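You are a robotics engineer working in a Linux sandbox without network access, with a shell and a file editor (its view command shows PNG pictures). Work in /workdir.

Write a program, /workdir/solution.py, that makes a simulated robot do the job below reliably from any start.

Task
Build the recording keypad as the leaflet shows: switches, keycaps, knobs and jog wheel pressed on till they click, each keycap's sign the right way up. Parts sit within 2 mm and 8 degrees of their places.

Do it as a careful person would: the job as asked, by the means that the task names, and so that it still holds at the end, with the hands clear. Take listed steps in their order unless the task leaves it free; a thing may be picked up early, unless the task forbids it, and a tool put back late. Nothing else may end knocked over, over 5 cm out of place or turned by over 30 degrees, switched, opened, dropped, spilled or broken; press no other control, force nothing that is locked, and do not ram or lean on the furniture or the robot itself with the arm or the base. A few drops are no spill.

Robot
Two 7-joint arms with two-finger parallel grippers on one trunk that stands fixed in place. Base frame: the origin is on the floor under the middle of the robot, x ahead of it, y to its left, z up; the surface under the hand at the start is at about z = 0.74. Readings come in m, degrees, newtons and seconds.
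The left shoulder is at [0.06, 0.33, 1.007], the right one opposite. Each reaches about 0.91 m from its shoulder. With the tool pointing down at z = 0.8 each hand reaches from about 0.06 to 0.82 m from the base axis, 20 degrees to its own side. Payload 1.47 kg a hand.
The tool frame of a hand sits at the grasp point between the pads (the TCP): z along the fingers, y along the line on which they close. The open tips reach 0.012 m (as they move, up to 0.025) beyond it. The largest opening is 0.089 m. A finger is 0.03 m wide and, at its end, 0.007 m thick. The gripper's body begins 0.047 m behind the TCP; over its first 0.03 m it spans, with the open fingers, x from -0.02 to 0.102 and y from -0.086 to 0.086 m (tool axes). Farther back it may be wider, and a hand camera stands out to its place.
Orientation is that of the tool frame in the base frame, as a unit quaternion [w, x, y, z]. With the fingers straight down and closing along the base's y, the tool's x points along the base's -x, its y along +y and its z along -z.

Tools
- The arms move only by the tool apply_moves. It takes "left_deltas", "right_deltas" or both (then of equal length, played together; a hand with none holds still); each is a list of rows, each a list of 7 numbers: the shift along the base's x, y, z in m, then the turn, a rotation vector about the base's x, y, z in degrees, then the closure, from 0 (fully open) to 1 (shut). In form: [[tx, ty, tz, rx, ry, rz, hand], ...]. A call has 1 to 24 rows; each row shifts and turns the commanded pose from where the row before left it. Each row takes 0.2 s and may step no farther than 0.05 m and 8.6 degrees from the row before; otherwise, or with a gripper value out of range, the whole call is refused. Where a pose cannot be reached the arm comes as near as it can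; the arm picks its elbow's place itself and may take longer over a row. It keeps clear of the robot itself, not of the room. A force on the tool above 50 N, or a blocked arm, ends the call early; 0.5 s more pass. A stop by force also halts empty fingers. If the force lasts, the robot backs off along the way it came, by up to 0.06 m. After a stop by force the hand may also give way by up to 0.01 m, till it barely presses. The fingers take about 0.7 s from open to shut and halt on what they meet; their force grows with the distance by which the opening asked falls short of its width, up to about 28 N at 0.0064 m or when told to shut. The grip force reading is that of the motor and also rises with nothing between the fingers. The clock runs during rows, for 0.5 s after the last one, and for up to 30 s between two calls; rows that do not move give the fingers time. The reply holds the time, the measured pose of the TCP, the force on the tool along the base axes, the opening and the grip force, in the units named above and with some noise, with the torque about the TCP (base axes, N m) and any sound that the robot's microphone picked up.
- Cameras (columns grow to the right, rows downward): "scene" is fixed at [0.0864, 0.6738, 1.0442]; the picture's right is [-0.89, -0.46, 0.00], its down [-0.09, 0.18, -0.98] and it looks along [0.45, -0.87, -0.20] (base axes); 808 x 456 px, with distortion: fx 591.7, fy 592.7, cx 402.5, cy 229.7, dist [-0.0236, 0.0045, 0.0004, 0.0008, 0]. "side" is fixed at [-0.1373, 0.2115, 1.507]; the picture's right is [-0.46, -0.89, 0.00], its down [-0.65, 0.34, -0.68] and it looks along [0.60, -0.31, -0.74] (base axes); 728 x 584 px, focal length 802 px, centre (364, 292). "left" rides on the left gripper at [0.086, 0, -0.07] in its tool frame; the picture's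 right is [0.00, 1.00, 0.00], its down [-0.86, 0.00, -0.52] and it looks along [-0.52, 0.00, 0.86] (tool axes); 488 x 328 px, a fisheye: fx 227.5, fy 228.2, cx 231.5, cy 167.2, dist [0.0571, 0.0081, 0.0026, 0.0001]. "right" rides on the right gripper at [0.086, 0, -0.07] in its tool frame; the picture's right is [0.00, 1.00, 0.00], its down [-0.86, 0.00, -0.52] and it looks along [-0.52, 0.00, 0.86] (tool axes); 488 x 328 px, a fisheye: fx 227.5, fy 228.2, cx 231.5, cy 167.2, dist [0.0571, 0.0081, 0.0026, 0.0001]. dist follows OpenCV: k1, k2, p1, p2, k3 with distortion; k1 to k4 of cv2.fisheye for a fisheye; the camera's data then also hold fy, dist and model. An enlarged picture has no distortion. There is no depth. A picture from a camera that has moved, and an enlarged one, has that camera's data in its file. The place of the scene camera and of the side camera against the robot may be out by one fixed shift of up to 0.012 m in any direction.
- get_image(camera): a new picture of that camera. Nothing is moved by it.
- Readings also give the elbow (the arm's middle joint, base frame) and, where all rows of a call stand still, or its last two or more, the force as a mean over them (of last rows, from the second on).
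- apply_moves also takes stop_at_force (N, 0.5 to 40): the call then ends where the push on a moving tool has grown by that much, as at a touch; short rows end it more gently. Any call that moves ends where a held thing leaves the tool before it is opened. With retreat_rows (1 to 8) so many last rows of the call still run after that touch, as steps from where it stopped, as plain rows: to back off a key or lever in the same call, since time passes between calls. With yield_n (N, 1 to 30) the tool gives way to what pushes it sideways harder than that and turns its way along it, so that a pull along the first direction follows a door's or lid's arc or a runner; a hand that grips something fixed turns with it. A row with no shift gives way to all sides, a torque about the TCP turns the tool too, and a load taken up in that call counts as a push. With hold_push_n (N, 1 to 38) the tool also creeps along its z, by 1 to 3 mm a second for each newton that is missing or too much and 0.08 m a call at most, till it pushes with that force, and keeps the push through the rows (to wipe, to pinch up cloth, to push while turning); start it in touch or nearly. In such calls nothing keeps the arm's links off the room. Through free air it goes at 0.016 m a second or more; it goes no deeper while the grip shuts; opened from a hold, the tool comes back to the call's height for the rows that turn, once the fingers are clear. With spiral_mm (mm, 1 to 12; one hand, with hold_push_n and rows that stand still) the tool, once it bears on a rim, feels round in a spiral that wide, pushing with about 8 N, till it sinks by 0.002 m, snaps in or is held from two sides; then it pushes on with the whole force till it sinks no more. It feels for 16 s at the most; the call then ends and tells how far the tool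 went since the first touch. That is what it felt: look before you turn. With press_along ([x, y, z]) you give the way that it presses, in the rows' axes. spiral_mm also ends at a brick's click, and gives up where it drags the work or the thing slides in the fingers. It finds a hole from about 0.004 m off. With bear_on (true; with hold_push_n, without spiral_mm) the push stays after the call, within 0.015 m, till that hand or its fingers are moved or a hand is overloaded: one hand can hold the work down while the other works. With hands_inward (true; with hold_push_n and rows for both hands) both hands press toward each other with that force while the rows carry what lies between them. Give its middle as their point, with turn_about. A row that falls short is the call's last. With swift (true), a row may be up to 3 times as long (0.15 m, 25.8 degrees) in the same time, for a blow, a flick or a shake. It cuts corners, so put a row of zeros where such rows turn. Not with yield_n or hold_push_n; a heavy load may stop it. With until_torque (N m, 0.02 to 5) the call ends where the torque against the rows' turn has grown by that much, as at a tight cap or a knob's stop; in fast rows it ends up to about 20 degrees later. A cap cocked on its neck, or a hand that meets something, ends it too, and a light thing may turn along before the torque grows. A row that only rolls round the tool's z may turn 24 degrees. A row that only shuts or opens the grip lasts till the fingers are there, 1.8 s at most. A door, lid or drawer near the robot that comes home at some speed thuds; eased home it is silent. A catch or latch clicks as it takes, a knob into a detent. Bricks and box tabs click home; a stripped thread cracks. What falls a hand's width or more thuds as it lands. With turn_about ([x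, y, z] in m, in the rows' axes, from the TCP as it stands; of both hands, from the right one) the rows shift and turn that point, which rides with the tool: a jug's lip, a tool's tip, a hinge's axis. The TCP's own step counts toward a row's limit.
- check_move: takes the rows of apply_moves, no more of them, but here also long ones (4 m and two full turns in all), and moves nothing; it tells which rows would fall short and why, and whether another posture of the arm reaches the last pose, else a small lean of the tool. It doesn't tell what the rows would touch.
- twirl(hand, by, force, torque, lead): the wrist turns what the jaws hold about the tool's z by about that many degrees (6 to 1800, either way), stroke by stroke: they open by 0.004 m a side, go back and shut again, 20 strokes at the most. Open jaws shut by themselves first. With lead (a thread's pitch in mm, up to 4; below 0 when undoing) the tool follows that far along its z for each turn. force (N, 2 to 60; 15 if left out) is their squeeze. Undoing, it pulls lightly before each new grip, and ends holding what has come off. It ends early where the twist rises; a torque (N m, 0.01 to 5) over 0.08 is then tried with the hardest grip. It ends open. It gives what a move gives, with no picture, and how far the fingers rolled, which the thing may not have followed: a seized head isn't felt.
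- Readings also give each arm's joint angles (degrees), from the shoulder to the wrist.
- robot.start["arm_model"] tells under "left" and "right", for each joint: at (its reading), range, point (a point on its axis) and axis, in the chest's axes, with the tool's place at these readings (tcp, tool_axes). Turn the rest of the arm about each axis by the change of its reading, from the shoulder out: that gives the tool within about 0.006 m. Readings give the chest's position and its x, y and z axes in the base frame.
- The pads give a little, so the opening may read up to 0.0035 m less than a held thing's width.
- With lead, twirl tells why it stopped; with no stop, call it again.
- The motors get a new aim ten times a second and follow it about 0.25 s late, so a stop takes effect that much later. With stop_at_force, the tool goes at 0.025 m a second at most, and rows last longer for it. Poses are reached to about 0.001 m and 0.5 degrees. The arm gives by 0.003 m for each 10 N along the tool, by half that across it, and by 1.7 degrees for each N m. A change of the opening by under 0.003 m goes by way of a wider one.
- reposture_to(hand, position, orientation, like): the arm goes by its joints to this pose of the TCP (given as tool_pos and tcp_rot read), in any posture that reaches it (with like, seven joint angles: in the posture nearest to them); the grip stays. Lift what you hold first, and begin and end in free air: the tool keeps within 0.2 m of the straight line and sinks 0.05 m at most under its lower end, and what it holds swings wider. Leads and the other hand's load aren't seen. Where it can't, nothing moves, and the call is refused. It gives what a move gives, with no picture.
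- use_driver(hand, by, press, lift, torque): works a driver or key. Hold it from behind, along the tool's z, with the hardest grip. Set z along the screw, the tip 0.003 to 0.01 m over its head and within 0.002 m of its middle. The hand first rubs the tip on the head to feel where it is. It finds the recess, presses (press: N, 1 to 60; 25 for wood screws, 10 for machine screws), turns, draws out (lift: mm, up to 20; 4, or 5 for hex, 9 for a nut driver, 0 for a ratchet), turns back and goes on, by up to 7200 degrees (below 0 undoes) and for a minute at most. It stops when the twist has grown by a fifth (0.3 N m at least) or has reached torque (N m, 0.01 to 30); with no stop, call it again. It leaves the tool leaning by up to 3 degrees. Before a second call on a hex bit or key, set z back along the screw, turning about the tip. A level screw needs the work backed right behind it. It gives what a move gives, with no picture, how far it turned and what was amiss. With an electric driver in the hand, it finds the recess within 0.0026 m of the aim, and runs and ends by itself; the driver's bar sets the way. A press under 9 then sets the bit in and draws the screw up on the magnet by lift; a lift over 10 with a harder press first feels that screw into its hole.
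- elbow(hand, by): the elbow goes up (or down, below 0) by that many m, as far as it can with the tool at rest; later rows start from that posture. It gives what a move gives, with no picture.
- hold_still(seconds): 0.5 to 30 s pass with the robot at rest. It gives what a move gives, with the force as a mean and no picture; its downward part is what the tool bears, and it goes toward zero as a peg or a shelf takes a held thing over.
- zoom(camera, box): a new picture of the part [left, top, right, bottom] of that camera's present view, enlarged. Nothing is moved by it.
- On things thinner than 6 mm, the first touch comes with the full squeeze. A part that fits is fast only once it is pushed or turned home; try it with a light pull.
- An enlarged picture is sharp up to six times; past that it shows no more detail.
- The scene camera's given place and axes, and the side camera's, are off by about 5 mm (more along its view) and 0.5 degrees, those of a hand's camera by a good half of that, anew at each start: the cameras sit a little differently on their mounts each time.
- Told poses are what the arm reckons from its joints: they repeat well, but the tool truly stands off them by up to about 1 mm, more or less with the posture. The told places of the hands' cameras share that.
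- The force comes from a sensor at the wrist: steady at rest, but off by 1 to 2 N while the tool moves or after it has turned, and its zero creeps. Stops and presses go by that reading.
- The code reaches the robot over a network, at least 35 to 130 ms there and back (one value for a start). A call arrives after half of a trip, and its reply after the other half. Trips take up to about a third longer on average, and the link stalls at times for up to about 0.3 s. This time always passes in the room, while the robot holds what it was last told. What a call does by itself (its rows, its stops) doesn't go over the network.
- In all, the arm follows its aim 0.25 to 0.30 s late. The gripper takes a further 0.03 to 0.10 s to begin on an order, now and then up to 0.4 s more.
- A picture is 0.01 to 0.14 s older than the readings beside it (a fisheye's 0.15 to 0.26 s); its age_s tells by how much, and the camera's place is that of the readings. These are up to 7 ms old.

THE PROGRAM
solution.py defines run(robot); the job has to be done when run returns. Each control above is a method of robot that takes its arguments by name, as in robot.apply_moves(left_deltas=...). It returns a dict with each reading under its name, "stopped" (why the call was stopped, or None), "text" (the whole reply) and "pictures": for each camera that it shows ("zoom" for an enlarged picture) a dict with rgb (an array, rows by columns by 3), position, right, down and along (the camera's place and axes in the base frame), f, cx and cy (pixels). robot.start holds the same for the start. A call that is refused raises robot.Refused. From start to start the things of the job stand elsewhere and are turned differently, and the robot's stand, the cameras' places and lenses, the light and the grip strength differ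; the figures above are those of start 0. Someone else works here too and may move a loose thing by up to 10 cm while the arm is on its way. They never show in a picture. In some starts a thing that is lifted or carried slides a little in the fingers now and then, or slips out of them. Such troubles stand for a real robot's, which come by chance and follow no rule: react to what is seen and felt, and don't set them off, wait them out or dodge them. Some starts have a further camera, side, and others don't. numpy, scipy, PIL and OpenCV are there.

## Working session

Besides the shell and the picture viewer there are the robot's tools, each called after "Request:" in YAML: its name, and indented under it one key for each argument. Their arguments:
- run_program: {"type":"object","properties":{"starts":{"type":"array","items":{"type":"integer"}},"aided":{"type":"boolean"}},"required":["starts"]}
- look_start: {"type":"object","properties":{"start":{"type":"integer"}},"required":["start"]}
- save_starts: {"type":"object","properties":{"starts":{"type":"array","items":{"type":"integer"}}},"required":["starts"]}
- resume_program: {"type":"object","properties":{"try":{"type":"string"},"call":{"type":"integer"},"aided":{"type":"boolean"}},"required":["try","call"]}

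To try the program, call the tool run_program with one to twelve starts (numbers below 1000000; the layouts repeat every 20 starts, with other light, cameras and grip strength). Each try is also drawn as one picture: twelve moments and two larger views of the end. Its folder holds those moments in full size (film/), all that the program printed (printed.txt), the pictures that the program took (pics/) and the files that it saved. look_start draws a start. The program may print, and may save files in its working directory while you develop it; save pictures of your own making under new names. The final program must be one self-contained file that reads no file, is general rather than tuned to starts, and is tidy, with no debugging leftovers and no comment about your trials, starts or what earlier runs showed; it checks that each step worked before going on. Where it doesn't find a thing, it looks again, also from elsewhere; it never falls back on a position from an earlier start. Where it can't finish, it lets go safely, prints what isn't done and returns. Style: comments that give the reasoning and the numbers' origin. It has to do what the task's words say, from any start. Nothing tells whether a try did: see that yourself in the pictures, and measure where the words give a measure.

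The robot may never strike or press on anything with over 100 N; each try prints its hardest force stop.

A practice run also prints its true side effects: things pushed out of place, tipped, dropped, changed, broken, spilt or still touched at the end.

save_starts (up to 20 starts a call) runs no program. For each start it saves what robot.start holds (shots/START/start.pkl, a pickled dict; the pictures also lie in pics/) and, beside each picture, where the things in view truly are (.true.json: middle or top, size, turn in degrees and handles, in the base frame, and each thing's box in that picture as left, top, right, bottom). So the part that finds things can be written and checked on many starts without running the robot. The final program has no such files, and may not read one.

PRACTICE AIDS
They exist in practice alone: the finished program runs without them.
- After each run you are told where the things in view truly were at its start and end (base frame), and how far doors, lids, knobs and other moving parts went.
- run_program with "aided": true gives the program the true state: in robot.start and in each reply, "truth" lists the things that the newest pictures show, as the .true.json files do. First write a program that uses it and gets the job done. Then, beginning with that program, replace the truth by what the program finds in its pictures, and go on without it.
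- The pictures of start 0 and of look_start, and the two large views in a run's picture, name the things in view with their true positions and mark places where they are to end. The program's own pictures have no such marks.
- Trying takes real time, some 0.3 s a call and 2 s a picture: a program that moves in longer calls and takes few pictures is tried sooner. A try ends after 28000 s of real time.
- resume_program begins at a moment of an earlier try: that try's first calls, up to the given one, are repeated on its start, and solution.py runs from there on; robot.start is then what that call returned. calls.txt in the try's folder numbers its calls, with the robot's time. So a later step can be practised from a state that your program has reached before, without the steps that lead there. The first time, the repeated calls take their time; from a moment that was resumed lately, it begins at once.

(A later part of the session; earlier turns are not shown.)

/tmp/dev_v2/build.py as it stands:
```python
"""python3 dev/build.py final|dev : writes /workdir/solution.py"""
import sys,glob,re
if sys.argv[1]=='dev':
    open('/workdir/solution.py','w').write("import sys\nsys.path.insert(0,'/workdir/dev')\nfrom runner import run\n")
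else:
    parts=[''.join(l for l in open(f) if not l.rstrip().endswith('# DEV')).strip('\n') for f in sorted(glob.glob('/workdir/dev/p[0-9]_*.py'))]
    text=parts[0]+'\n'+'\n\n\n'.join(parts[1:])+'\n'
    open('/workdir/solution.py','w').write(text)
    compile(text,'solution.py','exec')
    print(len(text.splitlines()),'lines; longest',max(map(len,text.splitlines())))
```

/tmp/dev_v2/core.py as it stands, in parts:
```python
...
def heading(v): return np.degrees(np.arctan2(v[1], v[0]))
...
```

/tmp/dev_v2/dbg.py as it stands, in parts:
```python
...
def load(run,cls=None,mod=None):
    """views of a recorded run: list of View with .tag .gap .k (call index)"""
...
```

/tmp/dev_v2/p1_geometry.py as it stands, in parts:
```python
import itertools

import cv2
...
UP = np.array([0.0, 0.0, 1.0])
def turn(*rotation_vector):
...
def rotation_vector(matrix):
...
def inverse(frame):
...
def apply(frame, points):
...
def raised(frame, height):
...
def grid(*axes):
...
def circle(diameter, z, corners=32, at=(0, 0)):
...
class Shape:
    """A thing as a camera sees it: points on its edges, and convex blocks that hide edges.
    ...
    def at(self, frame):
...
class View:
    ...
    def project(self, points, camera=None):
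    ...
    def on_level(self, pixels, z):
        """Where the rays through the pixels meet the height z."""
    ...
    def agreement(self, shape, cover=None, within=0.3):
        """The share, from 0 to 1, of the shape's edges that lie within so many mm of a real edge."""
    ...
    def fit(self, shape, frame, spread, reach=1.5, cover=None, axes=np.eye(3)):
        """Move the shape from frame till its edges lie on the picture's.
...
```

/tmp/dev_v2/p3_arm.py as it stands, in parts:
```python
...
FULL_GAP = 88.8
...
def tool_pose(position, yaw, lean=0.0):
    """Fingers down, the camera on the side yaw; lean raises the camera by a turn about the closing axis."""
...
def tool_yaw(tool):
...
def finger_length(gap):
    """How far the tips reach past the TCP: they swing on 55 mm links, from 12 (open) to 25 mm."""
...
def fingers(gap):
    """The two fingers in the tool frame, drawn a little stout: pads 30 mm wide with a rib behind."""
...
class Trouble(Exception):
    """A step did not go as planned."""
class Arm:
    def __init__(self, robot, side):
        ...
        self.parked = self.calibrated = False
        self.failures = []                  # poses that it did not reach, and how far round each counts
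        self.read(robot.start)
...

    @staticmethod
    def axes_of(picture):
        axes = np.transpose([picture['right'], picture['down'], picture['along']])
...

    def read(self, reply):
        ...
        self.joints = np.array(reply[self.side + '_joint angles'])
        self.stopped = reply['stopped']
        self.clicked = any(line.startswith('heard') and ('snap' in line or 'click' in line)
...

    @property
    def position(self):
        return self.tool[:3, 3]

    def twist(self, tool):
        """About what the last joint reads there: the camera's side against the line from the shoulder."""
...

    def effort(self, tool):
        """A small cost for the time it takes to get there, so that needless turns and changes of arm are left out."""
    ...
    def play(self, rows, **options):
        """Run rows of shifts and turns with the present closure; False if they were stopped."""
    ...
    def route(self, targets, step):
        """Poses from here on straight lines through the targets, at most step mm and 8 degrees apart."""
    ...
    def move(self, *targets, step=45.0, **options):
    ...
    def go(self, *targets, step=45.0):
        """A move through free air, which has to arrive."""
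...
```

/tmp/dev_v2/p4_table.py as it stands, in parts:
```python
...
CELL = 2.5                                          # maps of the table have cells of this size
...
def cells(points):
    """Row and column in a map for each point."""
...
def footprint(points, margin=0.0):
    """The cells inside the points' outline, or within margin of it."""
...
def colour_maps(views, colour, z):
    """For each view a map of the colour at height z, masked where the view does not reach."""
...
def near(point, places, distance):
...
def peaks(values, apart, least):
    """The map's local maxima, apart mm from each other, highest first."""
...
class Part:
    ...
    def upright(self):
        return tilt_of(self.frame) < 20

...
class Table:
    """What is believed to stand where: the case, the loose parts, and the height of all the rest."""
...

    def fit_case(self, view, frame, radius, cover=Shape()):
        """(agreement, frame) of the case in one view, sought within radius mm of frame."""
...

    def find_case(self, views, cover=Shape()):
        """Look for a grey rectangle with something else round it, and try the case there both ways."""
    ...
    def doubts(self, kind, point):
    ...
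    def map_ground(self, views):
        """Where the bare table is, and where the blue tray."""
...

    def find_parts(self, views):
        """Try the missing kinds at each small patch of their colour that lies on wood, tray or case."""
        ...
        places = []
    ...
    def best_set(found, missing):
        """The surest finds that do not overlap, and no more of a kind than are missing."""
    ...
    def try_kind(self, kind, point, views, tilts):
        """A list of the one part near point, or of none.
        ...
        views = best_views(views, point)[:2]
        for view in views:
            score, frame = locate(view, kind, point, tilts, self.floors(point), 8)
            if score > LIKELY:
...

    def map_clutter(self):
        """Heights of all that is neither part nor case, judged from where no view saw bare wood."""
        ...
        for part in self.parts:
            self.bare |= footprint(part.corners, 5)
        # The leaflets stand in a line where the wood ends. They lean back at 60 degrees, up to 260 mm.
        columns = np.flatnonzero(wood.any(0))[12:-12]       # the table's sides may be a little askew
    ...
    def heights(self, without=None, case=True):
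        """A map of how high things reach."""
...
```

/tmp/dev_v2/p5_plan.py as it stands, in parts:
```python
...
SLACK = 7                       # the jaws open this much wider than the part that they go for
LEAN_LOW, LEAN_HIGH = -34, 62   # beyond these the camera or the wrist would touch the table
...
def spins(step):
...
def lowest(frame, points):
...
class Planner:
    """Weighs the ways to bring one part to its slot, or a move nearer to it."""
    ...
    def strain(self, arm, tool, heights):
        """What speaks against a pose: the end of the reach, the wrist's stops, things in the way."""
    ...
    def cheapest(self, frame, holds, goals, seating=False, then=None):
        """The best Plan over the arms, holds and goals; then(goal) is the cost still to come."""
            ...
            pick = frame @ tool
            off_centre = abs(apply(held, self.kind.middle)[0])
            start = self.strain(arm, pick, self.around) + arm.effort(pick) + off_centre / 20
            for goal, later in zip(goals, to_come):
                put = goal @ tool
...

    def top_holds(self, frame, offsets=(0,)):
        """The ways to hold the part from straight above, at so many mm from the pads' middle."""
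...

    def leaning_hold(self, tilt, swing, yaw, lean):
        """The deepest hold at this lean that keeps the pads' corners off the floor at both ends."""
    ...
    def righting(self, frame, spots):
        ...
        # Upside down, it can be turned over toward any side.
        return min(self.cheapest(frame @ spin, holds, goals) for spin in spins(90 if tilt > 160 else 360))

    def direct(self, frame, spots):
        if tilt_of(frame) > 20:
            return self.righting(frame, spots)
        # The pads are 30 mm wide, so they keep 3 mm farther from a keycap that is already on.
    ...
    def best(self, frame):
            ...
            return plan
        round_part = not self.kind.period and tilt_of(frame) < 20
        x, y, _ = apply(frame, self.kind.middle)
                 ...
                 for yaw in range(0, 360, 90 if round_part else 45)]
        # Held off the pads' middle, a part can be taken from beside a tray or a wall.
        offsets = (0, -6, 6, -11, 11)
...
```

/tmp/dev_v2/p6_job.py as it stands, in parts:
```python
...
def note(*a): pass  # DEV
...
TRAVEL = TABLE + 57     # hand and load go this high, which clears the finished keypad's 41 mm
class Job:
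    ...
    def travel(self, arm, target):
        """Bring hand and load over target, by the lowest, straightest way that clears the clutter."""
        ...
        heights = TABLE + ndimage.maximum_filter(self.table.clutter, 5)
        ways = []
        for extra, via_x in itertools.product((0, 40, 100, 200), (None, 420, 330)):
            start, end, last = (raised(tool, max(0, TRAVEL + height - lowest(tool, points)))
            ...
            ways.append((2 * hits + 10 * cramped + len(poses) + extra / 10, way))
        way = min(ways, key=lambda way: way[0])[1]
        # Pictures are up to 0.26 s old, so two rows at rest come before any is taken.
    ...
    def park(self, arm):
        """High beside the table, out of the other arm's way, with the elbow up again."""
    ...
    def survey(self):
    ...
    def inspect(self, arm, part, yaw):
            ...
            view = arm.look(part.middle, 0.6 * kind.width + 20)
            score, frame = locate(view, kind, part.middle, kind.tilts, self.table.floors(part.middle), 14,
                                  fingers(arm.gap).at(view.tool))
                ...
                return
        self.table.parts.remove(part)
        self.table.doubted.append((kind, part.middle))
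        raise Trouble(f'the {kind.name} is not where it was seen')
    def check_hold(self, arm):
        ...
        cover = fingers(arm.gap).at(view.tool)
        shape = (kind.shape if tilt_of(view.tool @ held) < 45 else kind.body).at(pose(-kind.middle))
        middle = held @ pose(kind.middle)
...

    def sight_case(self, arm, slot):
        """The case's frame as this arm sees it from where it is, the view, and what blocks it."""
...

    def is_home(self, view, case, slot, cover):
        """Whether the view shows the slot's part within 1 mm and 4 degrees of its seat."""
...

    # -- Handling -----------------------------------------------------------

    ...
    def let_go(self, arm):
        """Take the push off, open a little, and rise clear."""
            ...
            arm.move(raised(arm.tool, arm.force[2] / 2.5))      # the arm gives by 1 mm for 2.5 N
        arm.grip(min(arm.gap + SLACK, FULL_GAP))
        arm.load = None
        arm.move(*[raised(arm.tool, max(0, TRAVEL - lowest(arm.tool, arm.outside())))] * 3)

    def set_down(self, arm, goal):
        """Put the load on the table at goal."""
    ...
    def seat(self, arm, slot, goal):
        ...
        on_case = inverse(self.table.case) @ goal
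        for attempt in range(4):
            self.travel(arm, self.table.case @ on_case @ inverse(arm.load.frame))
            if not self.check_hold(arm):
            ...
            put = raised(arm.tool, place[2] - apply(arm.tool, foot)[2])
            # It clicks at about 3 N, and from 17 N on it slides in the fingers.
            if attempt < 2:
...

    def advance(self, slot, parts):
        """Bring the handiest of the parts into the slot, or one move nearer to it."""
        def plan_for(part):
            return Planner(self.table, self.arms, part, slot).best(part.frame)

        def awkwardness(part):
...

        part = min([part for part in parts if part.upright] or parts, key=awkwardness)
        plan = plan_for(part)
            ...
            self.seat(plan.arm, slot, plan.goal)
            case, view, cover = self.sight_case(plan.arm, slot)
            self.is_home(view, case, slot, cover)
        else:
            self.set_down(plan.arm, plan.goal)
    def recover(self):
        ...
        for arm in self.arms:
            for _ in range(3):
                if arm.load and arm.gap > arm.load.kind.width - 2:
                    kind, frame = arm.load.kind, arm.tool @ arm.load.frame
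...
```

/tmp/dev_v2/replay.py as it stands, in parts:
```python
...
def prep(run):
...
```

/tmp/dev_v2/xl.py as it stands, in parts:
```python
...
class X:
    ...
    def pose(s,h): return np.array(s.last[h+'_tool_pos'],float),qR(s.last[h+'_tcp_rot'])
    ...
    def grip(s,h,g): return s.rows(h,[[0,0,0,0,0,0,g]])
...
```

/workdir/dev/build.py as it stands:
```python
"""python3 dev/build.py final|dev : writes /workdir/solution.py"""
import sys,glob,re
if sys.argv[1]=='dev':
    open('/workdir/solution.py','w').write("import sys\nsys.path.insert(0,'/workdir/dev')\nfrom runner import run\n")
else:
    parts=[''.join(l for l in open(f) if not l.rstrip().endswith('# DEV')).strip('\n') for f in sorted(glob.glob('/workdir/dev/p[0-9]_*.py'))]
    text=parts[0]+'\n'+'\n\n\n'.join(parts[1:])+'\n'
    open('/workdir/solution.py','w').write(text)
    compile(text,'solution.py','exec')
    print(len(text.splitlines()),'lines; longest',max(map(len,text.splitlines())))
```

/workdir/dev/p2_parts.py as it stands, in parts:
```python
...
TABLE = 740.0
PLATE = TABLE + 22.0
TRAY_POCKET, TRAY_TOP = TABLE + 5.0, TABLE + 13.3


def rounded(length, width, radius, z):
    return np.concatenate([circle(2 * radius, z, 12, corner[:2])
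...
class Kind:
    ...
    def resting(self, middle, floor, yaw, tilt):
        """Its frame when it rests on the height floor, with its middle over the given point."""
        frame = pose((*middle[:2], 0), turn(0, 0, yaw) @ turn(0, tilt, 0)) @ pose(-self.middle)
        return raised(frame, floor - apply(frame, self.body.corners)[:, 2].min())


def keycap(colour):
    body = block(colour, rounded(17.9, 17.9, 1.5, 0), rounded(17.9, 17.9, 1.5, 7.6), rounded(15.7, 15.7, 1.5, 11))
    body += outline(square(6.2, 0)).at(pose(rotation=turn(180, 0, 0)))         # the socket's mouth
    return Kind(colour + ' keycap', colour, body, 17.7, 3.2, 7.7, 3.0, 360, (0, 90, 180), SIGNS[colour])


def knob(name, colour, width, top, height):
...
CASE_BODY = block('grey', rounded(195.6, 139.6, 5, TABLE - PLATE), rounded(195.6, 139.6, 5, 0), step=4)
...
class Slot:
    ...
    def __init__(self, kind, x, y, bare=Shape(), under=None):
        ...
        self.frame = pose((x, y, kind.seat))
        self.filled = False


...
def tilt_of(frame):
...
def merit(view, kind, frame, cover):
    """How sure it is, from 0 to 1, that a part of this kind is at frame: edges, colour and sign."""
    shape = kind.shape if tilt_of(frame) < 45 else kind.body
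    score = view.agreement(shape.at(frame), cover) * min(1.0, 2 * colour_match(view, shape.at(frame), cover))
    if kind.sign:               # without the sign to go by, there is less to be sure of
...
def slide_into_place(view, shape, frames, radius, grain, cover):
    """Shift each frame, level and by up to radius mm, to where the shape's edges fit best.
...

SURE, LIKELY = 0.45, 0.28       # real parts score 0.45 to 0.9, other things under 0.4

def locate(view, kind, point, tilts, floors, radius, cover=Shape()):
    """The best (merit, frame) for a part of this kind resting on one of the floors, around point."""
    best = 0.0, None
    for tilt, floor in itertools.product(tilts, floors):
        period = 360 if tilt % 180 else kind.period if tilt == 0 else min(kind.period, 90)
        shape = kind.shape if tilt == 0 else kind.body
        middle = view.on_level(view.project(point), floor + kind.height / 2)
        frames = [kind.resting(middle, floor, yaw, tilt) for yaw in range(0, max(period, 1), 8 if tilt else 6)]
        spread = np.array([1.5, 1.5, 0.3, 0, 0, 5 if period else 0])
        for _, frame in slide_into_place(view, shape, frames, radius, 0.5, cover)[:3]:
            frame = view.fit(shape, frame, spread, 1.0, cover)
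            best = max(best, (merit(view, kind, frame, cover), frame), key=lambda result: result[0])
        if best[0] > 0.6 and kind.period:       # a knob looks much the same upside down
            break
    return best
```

```bash
cd /workdir; python3 - <<'E'
def edit(name, *pairs):
    p='/workdir/dev/'+name; s=open(p).read()
    for a,b in pairs:
        if isinstance(a,tuple):
            i=s.index(a[0]); j=s.index(a[1],i) if a[1] else len(s); s=s[:i]+b+s[j:]
        else:
            assert s.count(a)==1,(name,a,s.count(a)); s=s.replace(a,b)
    open(p,'w').write(s)
import inspect; open('/tmp/ed.py','w').write('''def edit(name, *pairs):
    p='/workdir/dev/'+name; s=open(p).read()
    for a,b in pairs:
        if isinstance(a,tuple):
            i=s.index(a[0]); j=s.index(a[1],i) if a[1] else len(s); s=s[:i]+b+s[j:]
        else:
            assert s.count(a)==1,(name,a,s.count(a)); s=s.replace(a,b)
    open(p,'w').write(s)
''')
edit('p2_parts.py',
("""        return raised(frame, floor - apply(frame, self.body.corners)[:, 2].min())
""","""        return raised(frame, floor - apply(frame, self.body.corners)[:, 2].min())

    def squared(self, frame):
        \"\"\"The frame as the pads will set it: tilted about a level y axis only, or upright if nearly so.\"\"\"
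        yaw = heading(frame[:3, 1]) - 90
        tilt = np.degrees(np.arctan2(frame[:3, 2] @ turn(0, 0, yaw)[:, 0], frame[2, 2]))
        rotation = turn(0, 0, yaw + 180 * (tilt < -UPRIGHT)) @ turn(0, abs(tilt) * (abs(tilt) > UPRIGHT), 0)
        return pose(apply(frame, self.middle), rotation) @ pose(-self.middle)
"""),
("TRAY_POCKET, TRAY_TOP = TABLE + 5.0, TABLE + 13.3\n","""TRAY_POCKET, TRAY_TOP = TABLE + 5.0, TABLE + 13.3
UPRIGHT = 20                            # a part that tilts less than this is handled as if it stood
LEANING = (0, *range(25, 180, 15))      # the tilts to try for a part that leans on something
"""),
("shape = kind.shape if tilt_of(frame) < 45 else kind.body\n    score","shape = kind.shape if tilt_of(frame) < UPRIGHT else kind.body\n    score"),
(("SURE, LIKELY =",None),'''# Merits: from close by a part in a pose that fits scores 0.6 to 0.9, and anything else under 0.4.
CERTAIN, SURE, LIKELY, FAINT = 0.65, 0.45, 0.28, 0.12


def locate(view, kind, point, tilts, floors, radius, cover=Shape()):
    """The best (merit, frame) for a part of this kind resting on one of the floors, around point."""
    best = 0.0, None
    for tilt, floor in itertools.product(tilts, floors):
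        period = 360 if tilt % 180 else kind.period if tilt == 0 else min(kind.period, 90)
        shape = (kind.shape if tilt == 0 else kind.body).at(pose(-kind.middle))
        middle = view.on_level(view.project(point), floor + kind.height / 2)
        frames = [kind.resting(middle, floor, yaw, tilt) @ pose(kind.middle)
                  for yaw in range(0, max(period, 1), 8 if tilt else 6)]
        spread = ((3, 3, 4, 8, 8, 6) if tilts is LEANING
                  else (1.5, 1.5, 0.3, 0, 3 * bool(tilt % 180), 5 * bool(period)))
        for _, frame in slide_into_place(view, shape, frames, radius, 0.5, cover)[:3]:
            axes = turn(0, 0, heading(frame[:3, 1]) - 90)
            frame = view.fit(shape, frame, np.array(spread), 1.0, cover, axes) @ pose(-kind.middle)
            best = max(best, (merit(view, kind, frame, cover), frame), key=lambda result: result[0])
        if best[0] > CERTAIN and kind.period and tilts is not LEANING:      # knobs look alike upside down
            break
    return best
'''))
edit('p3_arm.py',
("        self.failures = []  ","        self.clicks = 0                     # how many the microphone has heard\n        self.failures = []  "),
(("        self.stopped = reply['stopped']","    @property\n    def position"),'''        self.clicks += any(line.startswith('heard') and ('snap' in line or 'click' in line)
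                           for line in reply['text'].splitlines())
        self.stopped = reply['stopped']
        if self.load and self.gap < self.load.kind.width - 4:
            self.load = None
            raise Trouble('the part has slipped out of the fingers')

'''))
edit('p4_table.py',
("return tilt_of(self.frame) < 20","return tilt_of(self.frame) < UPRIGHT"),
(("    def find_parts(self, views):","    @staticmethod\n    def best_set"),'''    def likely_places(self, kind, views):
        """The small patches of the kind's colour that lie on the wood, the tray or the case."""
        on_case = footprint(CASE_BODY.at(self.case).corners, 3)
        low, high = (colour_maps(views, kind.colour, z).mean(0).filled(0) for z in (TABLE + 12, PLATE + 8))
        colour = np.where(on_case, high, low)
        for part in self.seated():
            if part.kind is kind:
                colour[footprint(part.corners, 2.5)] = 0
        colour = ndimage.uniform_filter(colour, int(0.8 * kind.width / CELL) | 1)
        around = np.sort([np.roll(colour, np.round(step[:2] / CELL).astype(int), (0, 1))
                          for step in circle(2.3 * kind.width, 0, 8)], axis=0)
        # Of eight places round it, one may have the same colour; among the keys, five may.
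        standing_out = colour - np.where(on_case, around[-6], around[-2])
        ground = self.wood | self.tray | on_case
        return [point + UP * (PLATE + 8 if on_case[cells(point)] else TABLE + 12)
                for point in peaks(standing_out, 12, 0.1)
                if ground[cells(circle(kind.width + 22, 0, 32, point))].mean() > 0.6]

    def find_parts(self, views):
        missing = [slot.kind for slot in self.slots if not slot.filled]
        places = [(kind, point) for kind in dict.fromkeys(missing) for point in self.likely_places(kind, views)]
        # Most parts stand upright; the slower search for fallen ones is for what is missing then.
        found = [part for kind, point in places for part in self.try_kind(kind, point, views, kind.tilts[:1])]
        sure = self.best_set([part for part in found if part.score > SURE], missing)
        for kind, point in places:
            if (sum(part.kind is kind for part in sure) < missing.count(kind)
                    and not near(point, [part.middle for part in sure], 10)):
                found += self.try_kind(kind, point, views, kind.tilts[1:])
        self.parts = self.best_set([part for part in found if self.has_room(part)], missing)

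'''),
("    def fit_case(self, view","""    def seated(self):
        return [Part(slot.kind, self.case @ slot.frame) for slot in self.slots if slot.filled]

    def has_room(self, part):
        \"\"\"False where a seated part is, which must never be taken for a loose one.\"\"\"
        return all(np.linalg.norm(part.middle - other.middle) > 9 for other in self.seated())

    def fit_case(self, view"""),
(("        for view in views:\n            score, frame = locate","    def map_clutter"),'''        best = 0.0, None
        for view in views:
            score, frame = locate(view, kind, point, tilts, self.floors(point), 8)
            for other in views:
                if other is not view and score > FAINT:
                    shifted = other.fit(kind.shape, frame, np.array([1.5, 1.5, 0, 0, 0, 0]), 2.0)
                    score = 0.6 * score + 0.4 * merit(other, kind, shifted, Shape())
            best = max(best, (score, frame), key=lambda result: result[0])
            if score > LIKELY:
                break
        return [Part(kind, best[1], best[0] * 0.6 ** self.doubts(kind, point))] if best[0] > FAINT else []

'''),
("""            self.bare |= footprint(part.corners, 5)
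""","""            if part.score > LIKELY:
                self.bare |= footprint(part.corners, 5)
"""))
edit('p5_plan.py',
("""            off_centre = abs(apply(held, self.kind.middle)[0])
            start = self.strain(arm, pick, self.around) + arm.effort(pick) + off_centre / 20
""","""            aside, _, depth = apply(held, self.kind.middle)
            insecure = abs(aside) / 20 + max(0, depth - finger_length(self.kind.width) + 2) / 5
            start = self.strain(arm, pick, self.around) + arm.effort(pick) + insecure
"""),
(("    def top_holds(","    def leaning_hold"),'''    def top_holds(self, frame, offsets=(0,), rises=(0,)):
        """The ways to hold the part from straight above: so many mm from the pads' middle, and less deep."""
        kind, middle = self.kind, apply(frame, self.kind.middle)
        floor = lowest(frame, kind.body.corners)
        tips = floor + kind.hold if tilt_of(frame) < UPRIGHT else max(floor + 2, middle[2] - 5)
        tcp = (*middle[:2], tips + finger_length(kind.width))
        # A part on its side is taken by the two faces that stand upright.
        step = 180 if UPRIGHT < tilt_of(frame) < 180 - UPRIGHT else 90 if kind.period else 30
        return [pose((offset, 0, rise)) @ inverse(tool_pose(tcp, heading(frame[:3, 1]) + 90 + yaw)) @ frame
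                for yaw, offset, rise in grid(range(0, 360, step), offsets, rises)
                if tips + rise < max(middle[2] + 1.5, tips + 1)]

'''),
("spins(90 if tilt > 160 else 360)","spins(90 if tilt > 180 - UPRIGHT else 360)"),
("        if tilt_of(frame) > 20:\n","        if tilt_of(frame) > UPRIGHT:\n"),
("not self.kind.period and tilt_of(frame) < 20","not self.kind.period and tilt_of(frame) < UPRIGHT"),
(("        # Held off the pads' middle",None),'''        # Held off the pads' middle or by its top, a part can be taken from beside a wall or a key.
        holds = self.top_holds(frame, offsets=(0, -6, 6, -11, 11), rises=(0, 3, 6))
        return min(plan, self.cheapest(frame, holds, goals, then=lambda goal: (
            3 + self.direct(goal, [apply(goal, self.kind.middle)]).cost)))
'''))
edit('p6_job.py',
(("        ways = []\n","        way = min(ways"),'''
        def hits(poses):
            swept = np.einsum('nij,kj->nki', poses[:, :3, :3], points) + poses[:, None, :3, 3]
            return np.sum(heights[cells(swept)] > np.maximum(swept[..., 2], TABLE + 45))

        def lifted(tool, extra):
            return raised(tool, max(0, TRAVEL + extra - lowest(tool, points)))

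        # Beside something tall it stops higher; only a guarded move goes on down from there.
        stay = next((extra for extra in (0, 20, 40, 100) if not hits(lifted(target, extra)[None])), 200)
        ways = []
        for extra, via_x in itertools.product({max(stay, extra) for extra in (0, 40, 100, 200)}, (None, 420, 330)):
            start, end = lifted(arm.tool, extra), lifted(target, extra)
            via = [pose((via_x, *(start + end)[1:3, 3] / 2), start[:3, :3])] if via_x else []
            way = [start] * bool(start[2, 3] > arm.position[2] + 2) + via + [end] * (extra > stay)
            way.append(lifted(target, stay))
            poses = np.array(arm.route(way, 12))
            cramped = np.sum(np.linalg.norm(poses[:, :2, 3] - arm.shoulder[:2], axis=1) < 240)
            ways.append((2 * hits(poses) + 10 * cramped + len(poses) + extra / 10, way))
        if stay: note('note stay', stay)  # DEV
'''),
(("            score, frame = locate(view, kind, part.middle","        self.table.parts.remove(part)\n        self.table.doubted"),'''            cover, floors = fingers(arm.gap).at(view.tool), self.table.floors(part.middle)
            score, frame = locate(view, kind, part.middle, kind.tilts, floors, 14, cover)
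            if score < CERTAIN:
                floors = np.arange(min(floors) - 2, max(floors) + 15, 8)
                other_score, other = locate(view, kind, part.middle, LEANING, floors, 14, cover)
                note('examine', round(float(score), 2), round(float(other_score), 2), None if frame is None else round(tilt_of(frame)), None if other is None else round(tilt_of(other)))  # DEV
                if other_score > score + 0.06:      # with so many freedoms, it has to fit clearly better
                    score, frame = other_score, other
            note('inspect', kind.name, round(float(score), 2), None if frame is None else (apply(frame, kind.middle).round(1), round(heading(frame[:3, 0])), round(tilt_of(frame))))  # DEV
            # What the surveys keep coming back to, for want of anything better, is taken on less.
            if (score > (SURE if self.table.doubts(kind, part.middle) < 2 else LIKELY)
                    and self.table.has_room(Part(kind, frame))):
                part.frame, part.score = kind.squared(frame), score
                return
'''),
(("        shape = (kind.shape if tilt_of(view.tool @ held) < 45","    def sight_case"),'''        shape = (kind.shape if tilt_of(view.tool @ held) < UPRIGHT else kind.body).at(pose(-kind.middle))
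        middle = held @ pose(kind.middle)
        # From the camera, a slide along the fingers looks like one across them, but for 1 % in size
        # for each mm. So it has to fit clearly better, as has a turn: each try bears a handicap.
        tries = [((x, 0, 0), 0, (2, 0.2, 0.3, 0.3, 1, 0.4), 0.01 * abs(x)) for x in (0, -1.5, 1.5)]
        tries += [((0, 0, z), pitch, (4, 0.2, 4, 1, 6 if pitch else 1.5, 0.4), 0.08 + 0.002 * abs(pitch))
                  for z in (0, -1.5, 1.5, -3, 3, 6) for pitch in (0, -12, 12, -25, 25)]
        fits = []
        for slide, pitch, spread, handicap in tries:
            frame = view.tool @ pose(middle[:3, 3] + slide, turn(0, pitch, 0) @ middle[:3, :3])
            frame = view.fit(shape, frame, np.array(spread), 2.0, cover, view.tool[:3, :3])
            # Only edges count, as colours fade between the fingers.
            fits.append((view.agreement(shape.at(frame), cover) - handicap, frame))
        score, frame = max(fits, key=lambda fit: fit[0])
        change = inverse(view.tool) @ frame  # DEV
        note('hold', round(float(score), 2), (change[:3, 3] - middle[:3, 3]).round(1), rotation_vector(change[:3, :3] @ middle[:3, :3].T).round(1), 'gap', round(arm.gap, 1))  # DEV
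        if score > LIKELY:
            arm.load.frame = inverse(view.tool) @ frame @ pose(-kind.middle)
        return score > LIKELY

'''),
(("    def is_home(","    # -- Handling"),'''    def confirm(self, arm, slot):
        """See the slot's part within 1 mm and 4 degrees of its seat, from this side or another."""
        for swivel in 0, -90 * np.sign(arm.twist(arm.tool)):
            if swivel:
                self.travel(arm, tool_pose(arm.position, tool_yaw(arm.tool) + swivel))
            case, view, cover = self.sight_case(arm, slot)
            for other in self.table.slots:
                if other.filled and other is not slot:
                    cover += other.kind.body.at(case @ other.frame)
            cover += CASE_BODY.at(case)
            seat, spread = case @ slot.frame, np.array([1, 1, 0.3, 0, 0, 3 * bool(slot.kind.period)])
            frame = view.fit(slot.kind.shape, seat, spread, 1.0, cover)
            score, off = merit(view, slot.kind, frame, cover), inverse(seat) @ frame
            note('home', slot.kind.name, round(float(score), 2), off[:3, 3].round(1), round(heading(off[:3, 0]), 1))  # DEV
            if score > LIKELY and np.linalg.norm(off[:3, 3]) < 1 and abs(heading(off[:3, 0])) < 4:
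                return True
        return False

'''),
(("            # It clicks at about 3 N","    def advance"),'''            clicks = arm.clicks
            # It clicks at about 3 N, and from 17 N on it slides in the fingers.
            arm.move(raised(put, -2.5), step=2.5, stop_at_force=9)
            note('press', arm.clicks > clicks, off[:2].round(1), (apply(arm.tool, foot) - place).round(1), arm.force, bool(arm.stopped))  # DEV
            if arm.clicks == clicks and 2 < arm.position[2] - put[2, 3] < kind.stroke + 2:
                arm.play([np.zeros(6)], hold_push_n=12, spiral_mm=2.5)      # it has caught on a rim
                note('press more spiral', arm.clicks > clicks, (apply(arm.tool, foot) - place).round(1), arm.force, arm.stopped[28:70] if arm.stopped else '')  # DEV
            if arm.clicks == clicks and arm.position[2] - put[2, 3] < 2:
                arm.move(raised(arm.tool, -5), step=1, stop_at_force=12)
                note('press more', arm.clicks > clicks, (arm.position - put[:3, 3]).round(1), arm.force, bool(arm.stopped))  # DEV
            if arm.clicks > clicks:
                slot.filled = True
                self.let_go(arm)
                return
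            arm.go(raised(arm.tool, kind.stroke + 6), step=5)
        raise Trouble(f'the {kind.name} does not go in')

'''),
("        for attempt in range(4):\n","        for _ in range(3):\n"),
("""            case, view, cover = self.sight_case(plan.arm, slot)
            self.is_home(view, case, slot, cover)
""","""            slot.confirmed = self.confirm(plan.arm, slot)
"""),
("""            return Planner(self.table, self.arms, part, slot).best(part.frame)
""","""            plan = Planner(self.table, self.arms, part, slot).best(part.frame)
            if plan.arm is None:
                raise Trouble(f'there is no room to handle the {part.kind.name}')
            return plan
"""),
("part = min([part for part in parts if part.upright] or parts, key=awkwardness)","part = min([part for part in parts if part.upright and part.score > LIKELY] or parts, key=awkwardness)"),
)
edit('p2_parts.py',("        self.filled = False\n","        self.filled = self.confirmed = False       # heard to click home, and seen there afterwards\n"))
E
sed -n '/def recover/,$p' dev/p6_job.py | head -3; python3 -c "
import sys; sys.path.insert(0,'dev'); import p6_job"
```

```text
    def recover(self):
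        """Leave the hands empty and clear, setting down what they still hold."""
        for arm in self.arms:
```

```bash
cd /workdir; python3 - <<'E'
import sys; sys.path.insert(0,'/tmp')
from ed import edit
edit('p6_job.py',
(("        arm.grip(min(arm.gap + SLACK, FULL_GAP))","        arm.move(*[raised(arm.tool, max(0, TRAVEL"),'''        if arm.closure == 1:
            arm.grip(min(arm.gap + SLACK, FULL_GAP))
        arm.load = None
'''),
(("    def recover(self):",None),'''    def put_aside(self, arm):
        """Set the load down on a free spot, upright if the hand can lean that far."""
        kind, frame = arm.load.kind, arm.tool @ arm.load.frame
        tilt = 0 if tilt_of(frame) < -LEAN_LOW else min(kind.tilts, key=lambda t: abs(t - tilt_of(frame)))
        planner = Planner(self.table, [arm], Part(kind, frame))
        goals = [kind.resting(spot, TABLE, yaw, tilt) for spot in planner.spots for yaw in range(0, 360, 30)]
        if goals:
            self.set_down(arm, planner.cheapest(frame, [arm.load.frame], goals).goal)

    def recover(self):
        """Leave the hands empty and clear. What went wrong may have moved things, so all is in doubt."""
        self.in_doubt = True
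        for arm in self.arms:
            for _ in range(3):
                with contextlib.suppress(Trouble):
                    if arm.load:
                        self.put_aside(arm)
            if not arm.parked:
                self.let_go(arm)

    def look_over(self):
        """Survey the table, from all three standpoints if need be."""
        for _ in range(3):
            try:
                return self.survey()
            except Trouble as trouble:
                note('TROUBLE', trouble)  # DEV
                self.recover()
                last_trouble = trouble
        raise last_trouble

    def fill(self, slot):
        """Work on one slot till it is filled, or till three surveys in a row show nothing for it."""
        vain_surveys = 0
        for _ in range(12):
            if self.in_doubt:
                self.look_over()
            parts = [part for part in self.table.parts if part.kind is slot.kind]
            vain_surveys = 0 if parts else vain_surveys + 1
            self.in_doubt = not parts
            try:
                if parts:
                    self.advance(slot, parts)
            except Trouble as trouble:
                print(f'{slot.kind.name}: {trouble}')
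                note('TROUBLE', trouble)  # DEV
                self.recover()
            if slot.filled or vain_surveys > 3:
                return

    def build(self):
        """Fill the slots in the leaflet's order. What was not managed gets a second turn at the end."""
        for slot in 2 * self.table.slots:
            if not slot.filled and (slot.under is None or slot.under.filled):
                self.fill(slot)


def run(robot):
    job = Job(robot)
    try:
        job.build()
    except Trouble as trouble:
        print('Stopped early:', trouble)
    job.recover()
    for arm in job.arms:
        job.park(arm)
    for slot in job.table.slots:
        if not slot.confirmed:
            print(f'Not done: the {slot.kind.name} at {slot.frame[:2, 3]} mm on the case',
                  'clicked, but was not seen home.' if slot.filled else 'is not on.')
    if all(slot.confirmed for slot in job.table.slots):
        print('All parts clicked and were seen home.')
'''))
edit('p1_geometry.py',("import itertools\n","import contextlib\nimport itertools\n"))
E
python3 dev/build.py dev; cat > /tmp/t9.py <<'E'
"""offline survey check on recorded runs: first survey's parts"""
import sys,time; sys.path.insert(0,'/workdir/dev')
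from replay import *
for run in sys.argv[1:]:
    d,arms,V=prep(run); views=[V[k] for k in sorted(V)[:12]]; t=time.time()
    T=Table(); T.find_case(views); T.map_ground(views); T.find_parts(views); T.map_clutter()
    print(run,len(T.parts),round(time.time()-t),' '.join(f"{p.kind.name[:6]}:{p.score:.2f}" + ('' if p.upright else f'/T{tilt_of(p.frame):.0f}') for p in T.parts))
E
timeout 550 python3 /tmp/t9.py 011_start8 012_start0 012_start1 012_start3
```

```text
011_start8 20 46 teal k:0.73 red ke:0.73 purple:0.72 gold k:0.67 white :0.65 yellow:0.65 green :0.63 blue k:0.61 jog wh:0.61 switch:0.60 pink k:0.58 switch:0.56 orange:0.56 switch:0.55 black :0.54 switch:0.53 switch:0.53 switch:0.53/T98 switch:0.52 switch:0.51
012_start0 20 17 red ke:0.83 purple:0.82 green :0.81 blue k:0.76 orange:0.75 black :0.75 white :0.69 yellow:0.69 teal k:0.68 pink k:0.68 jog wh:0.65 gold k:0.57 switch:0.53 switch:0.51 switch:0.51 switch:0.50 switch:0.49 switch:0.49 switch:0.49 switch:0.47
012_start1 20 27 teal k:0.83 white :0.76 pink k:0.72 yellow:0.70 gold k:0.68 purple:0.66 red ke:0.64 green :0.63 switch:0.60 black :0.59 switch:0.59 switch:0.58 switch:0.58 switch:0.58 blue k:0.57 switch:0.57 jog wh:0.57 switch:0.56 orange:0.55 switch:0.49
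012_start3 20 57 green :0.71 red ke:0.69 purple:0.69 teal k:0.68 jog wh:0.67 yellow:0.66 blue k:0.65 black :0.64 orange:0.59 pink k:0.58 gold k:0.50 switch:0.47 white :0.46 switch:0.45 switch:0.44 switch:0.42 switch:0.41 switch:0.38 switch:0.37 switch:0.33
```

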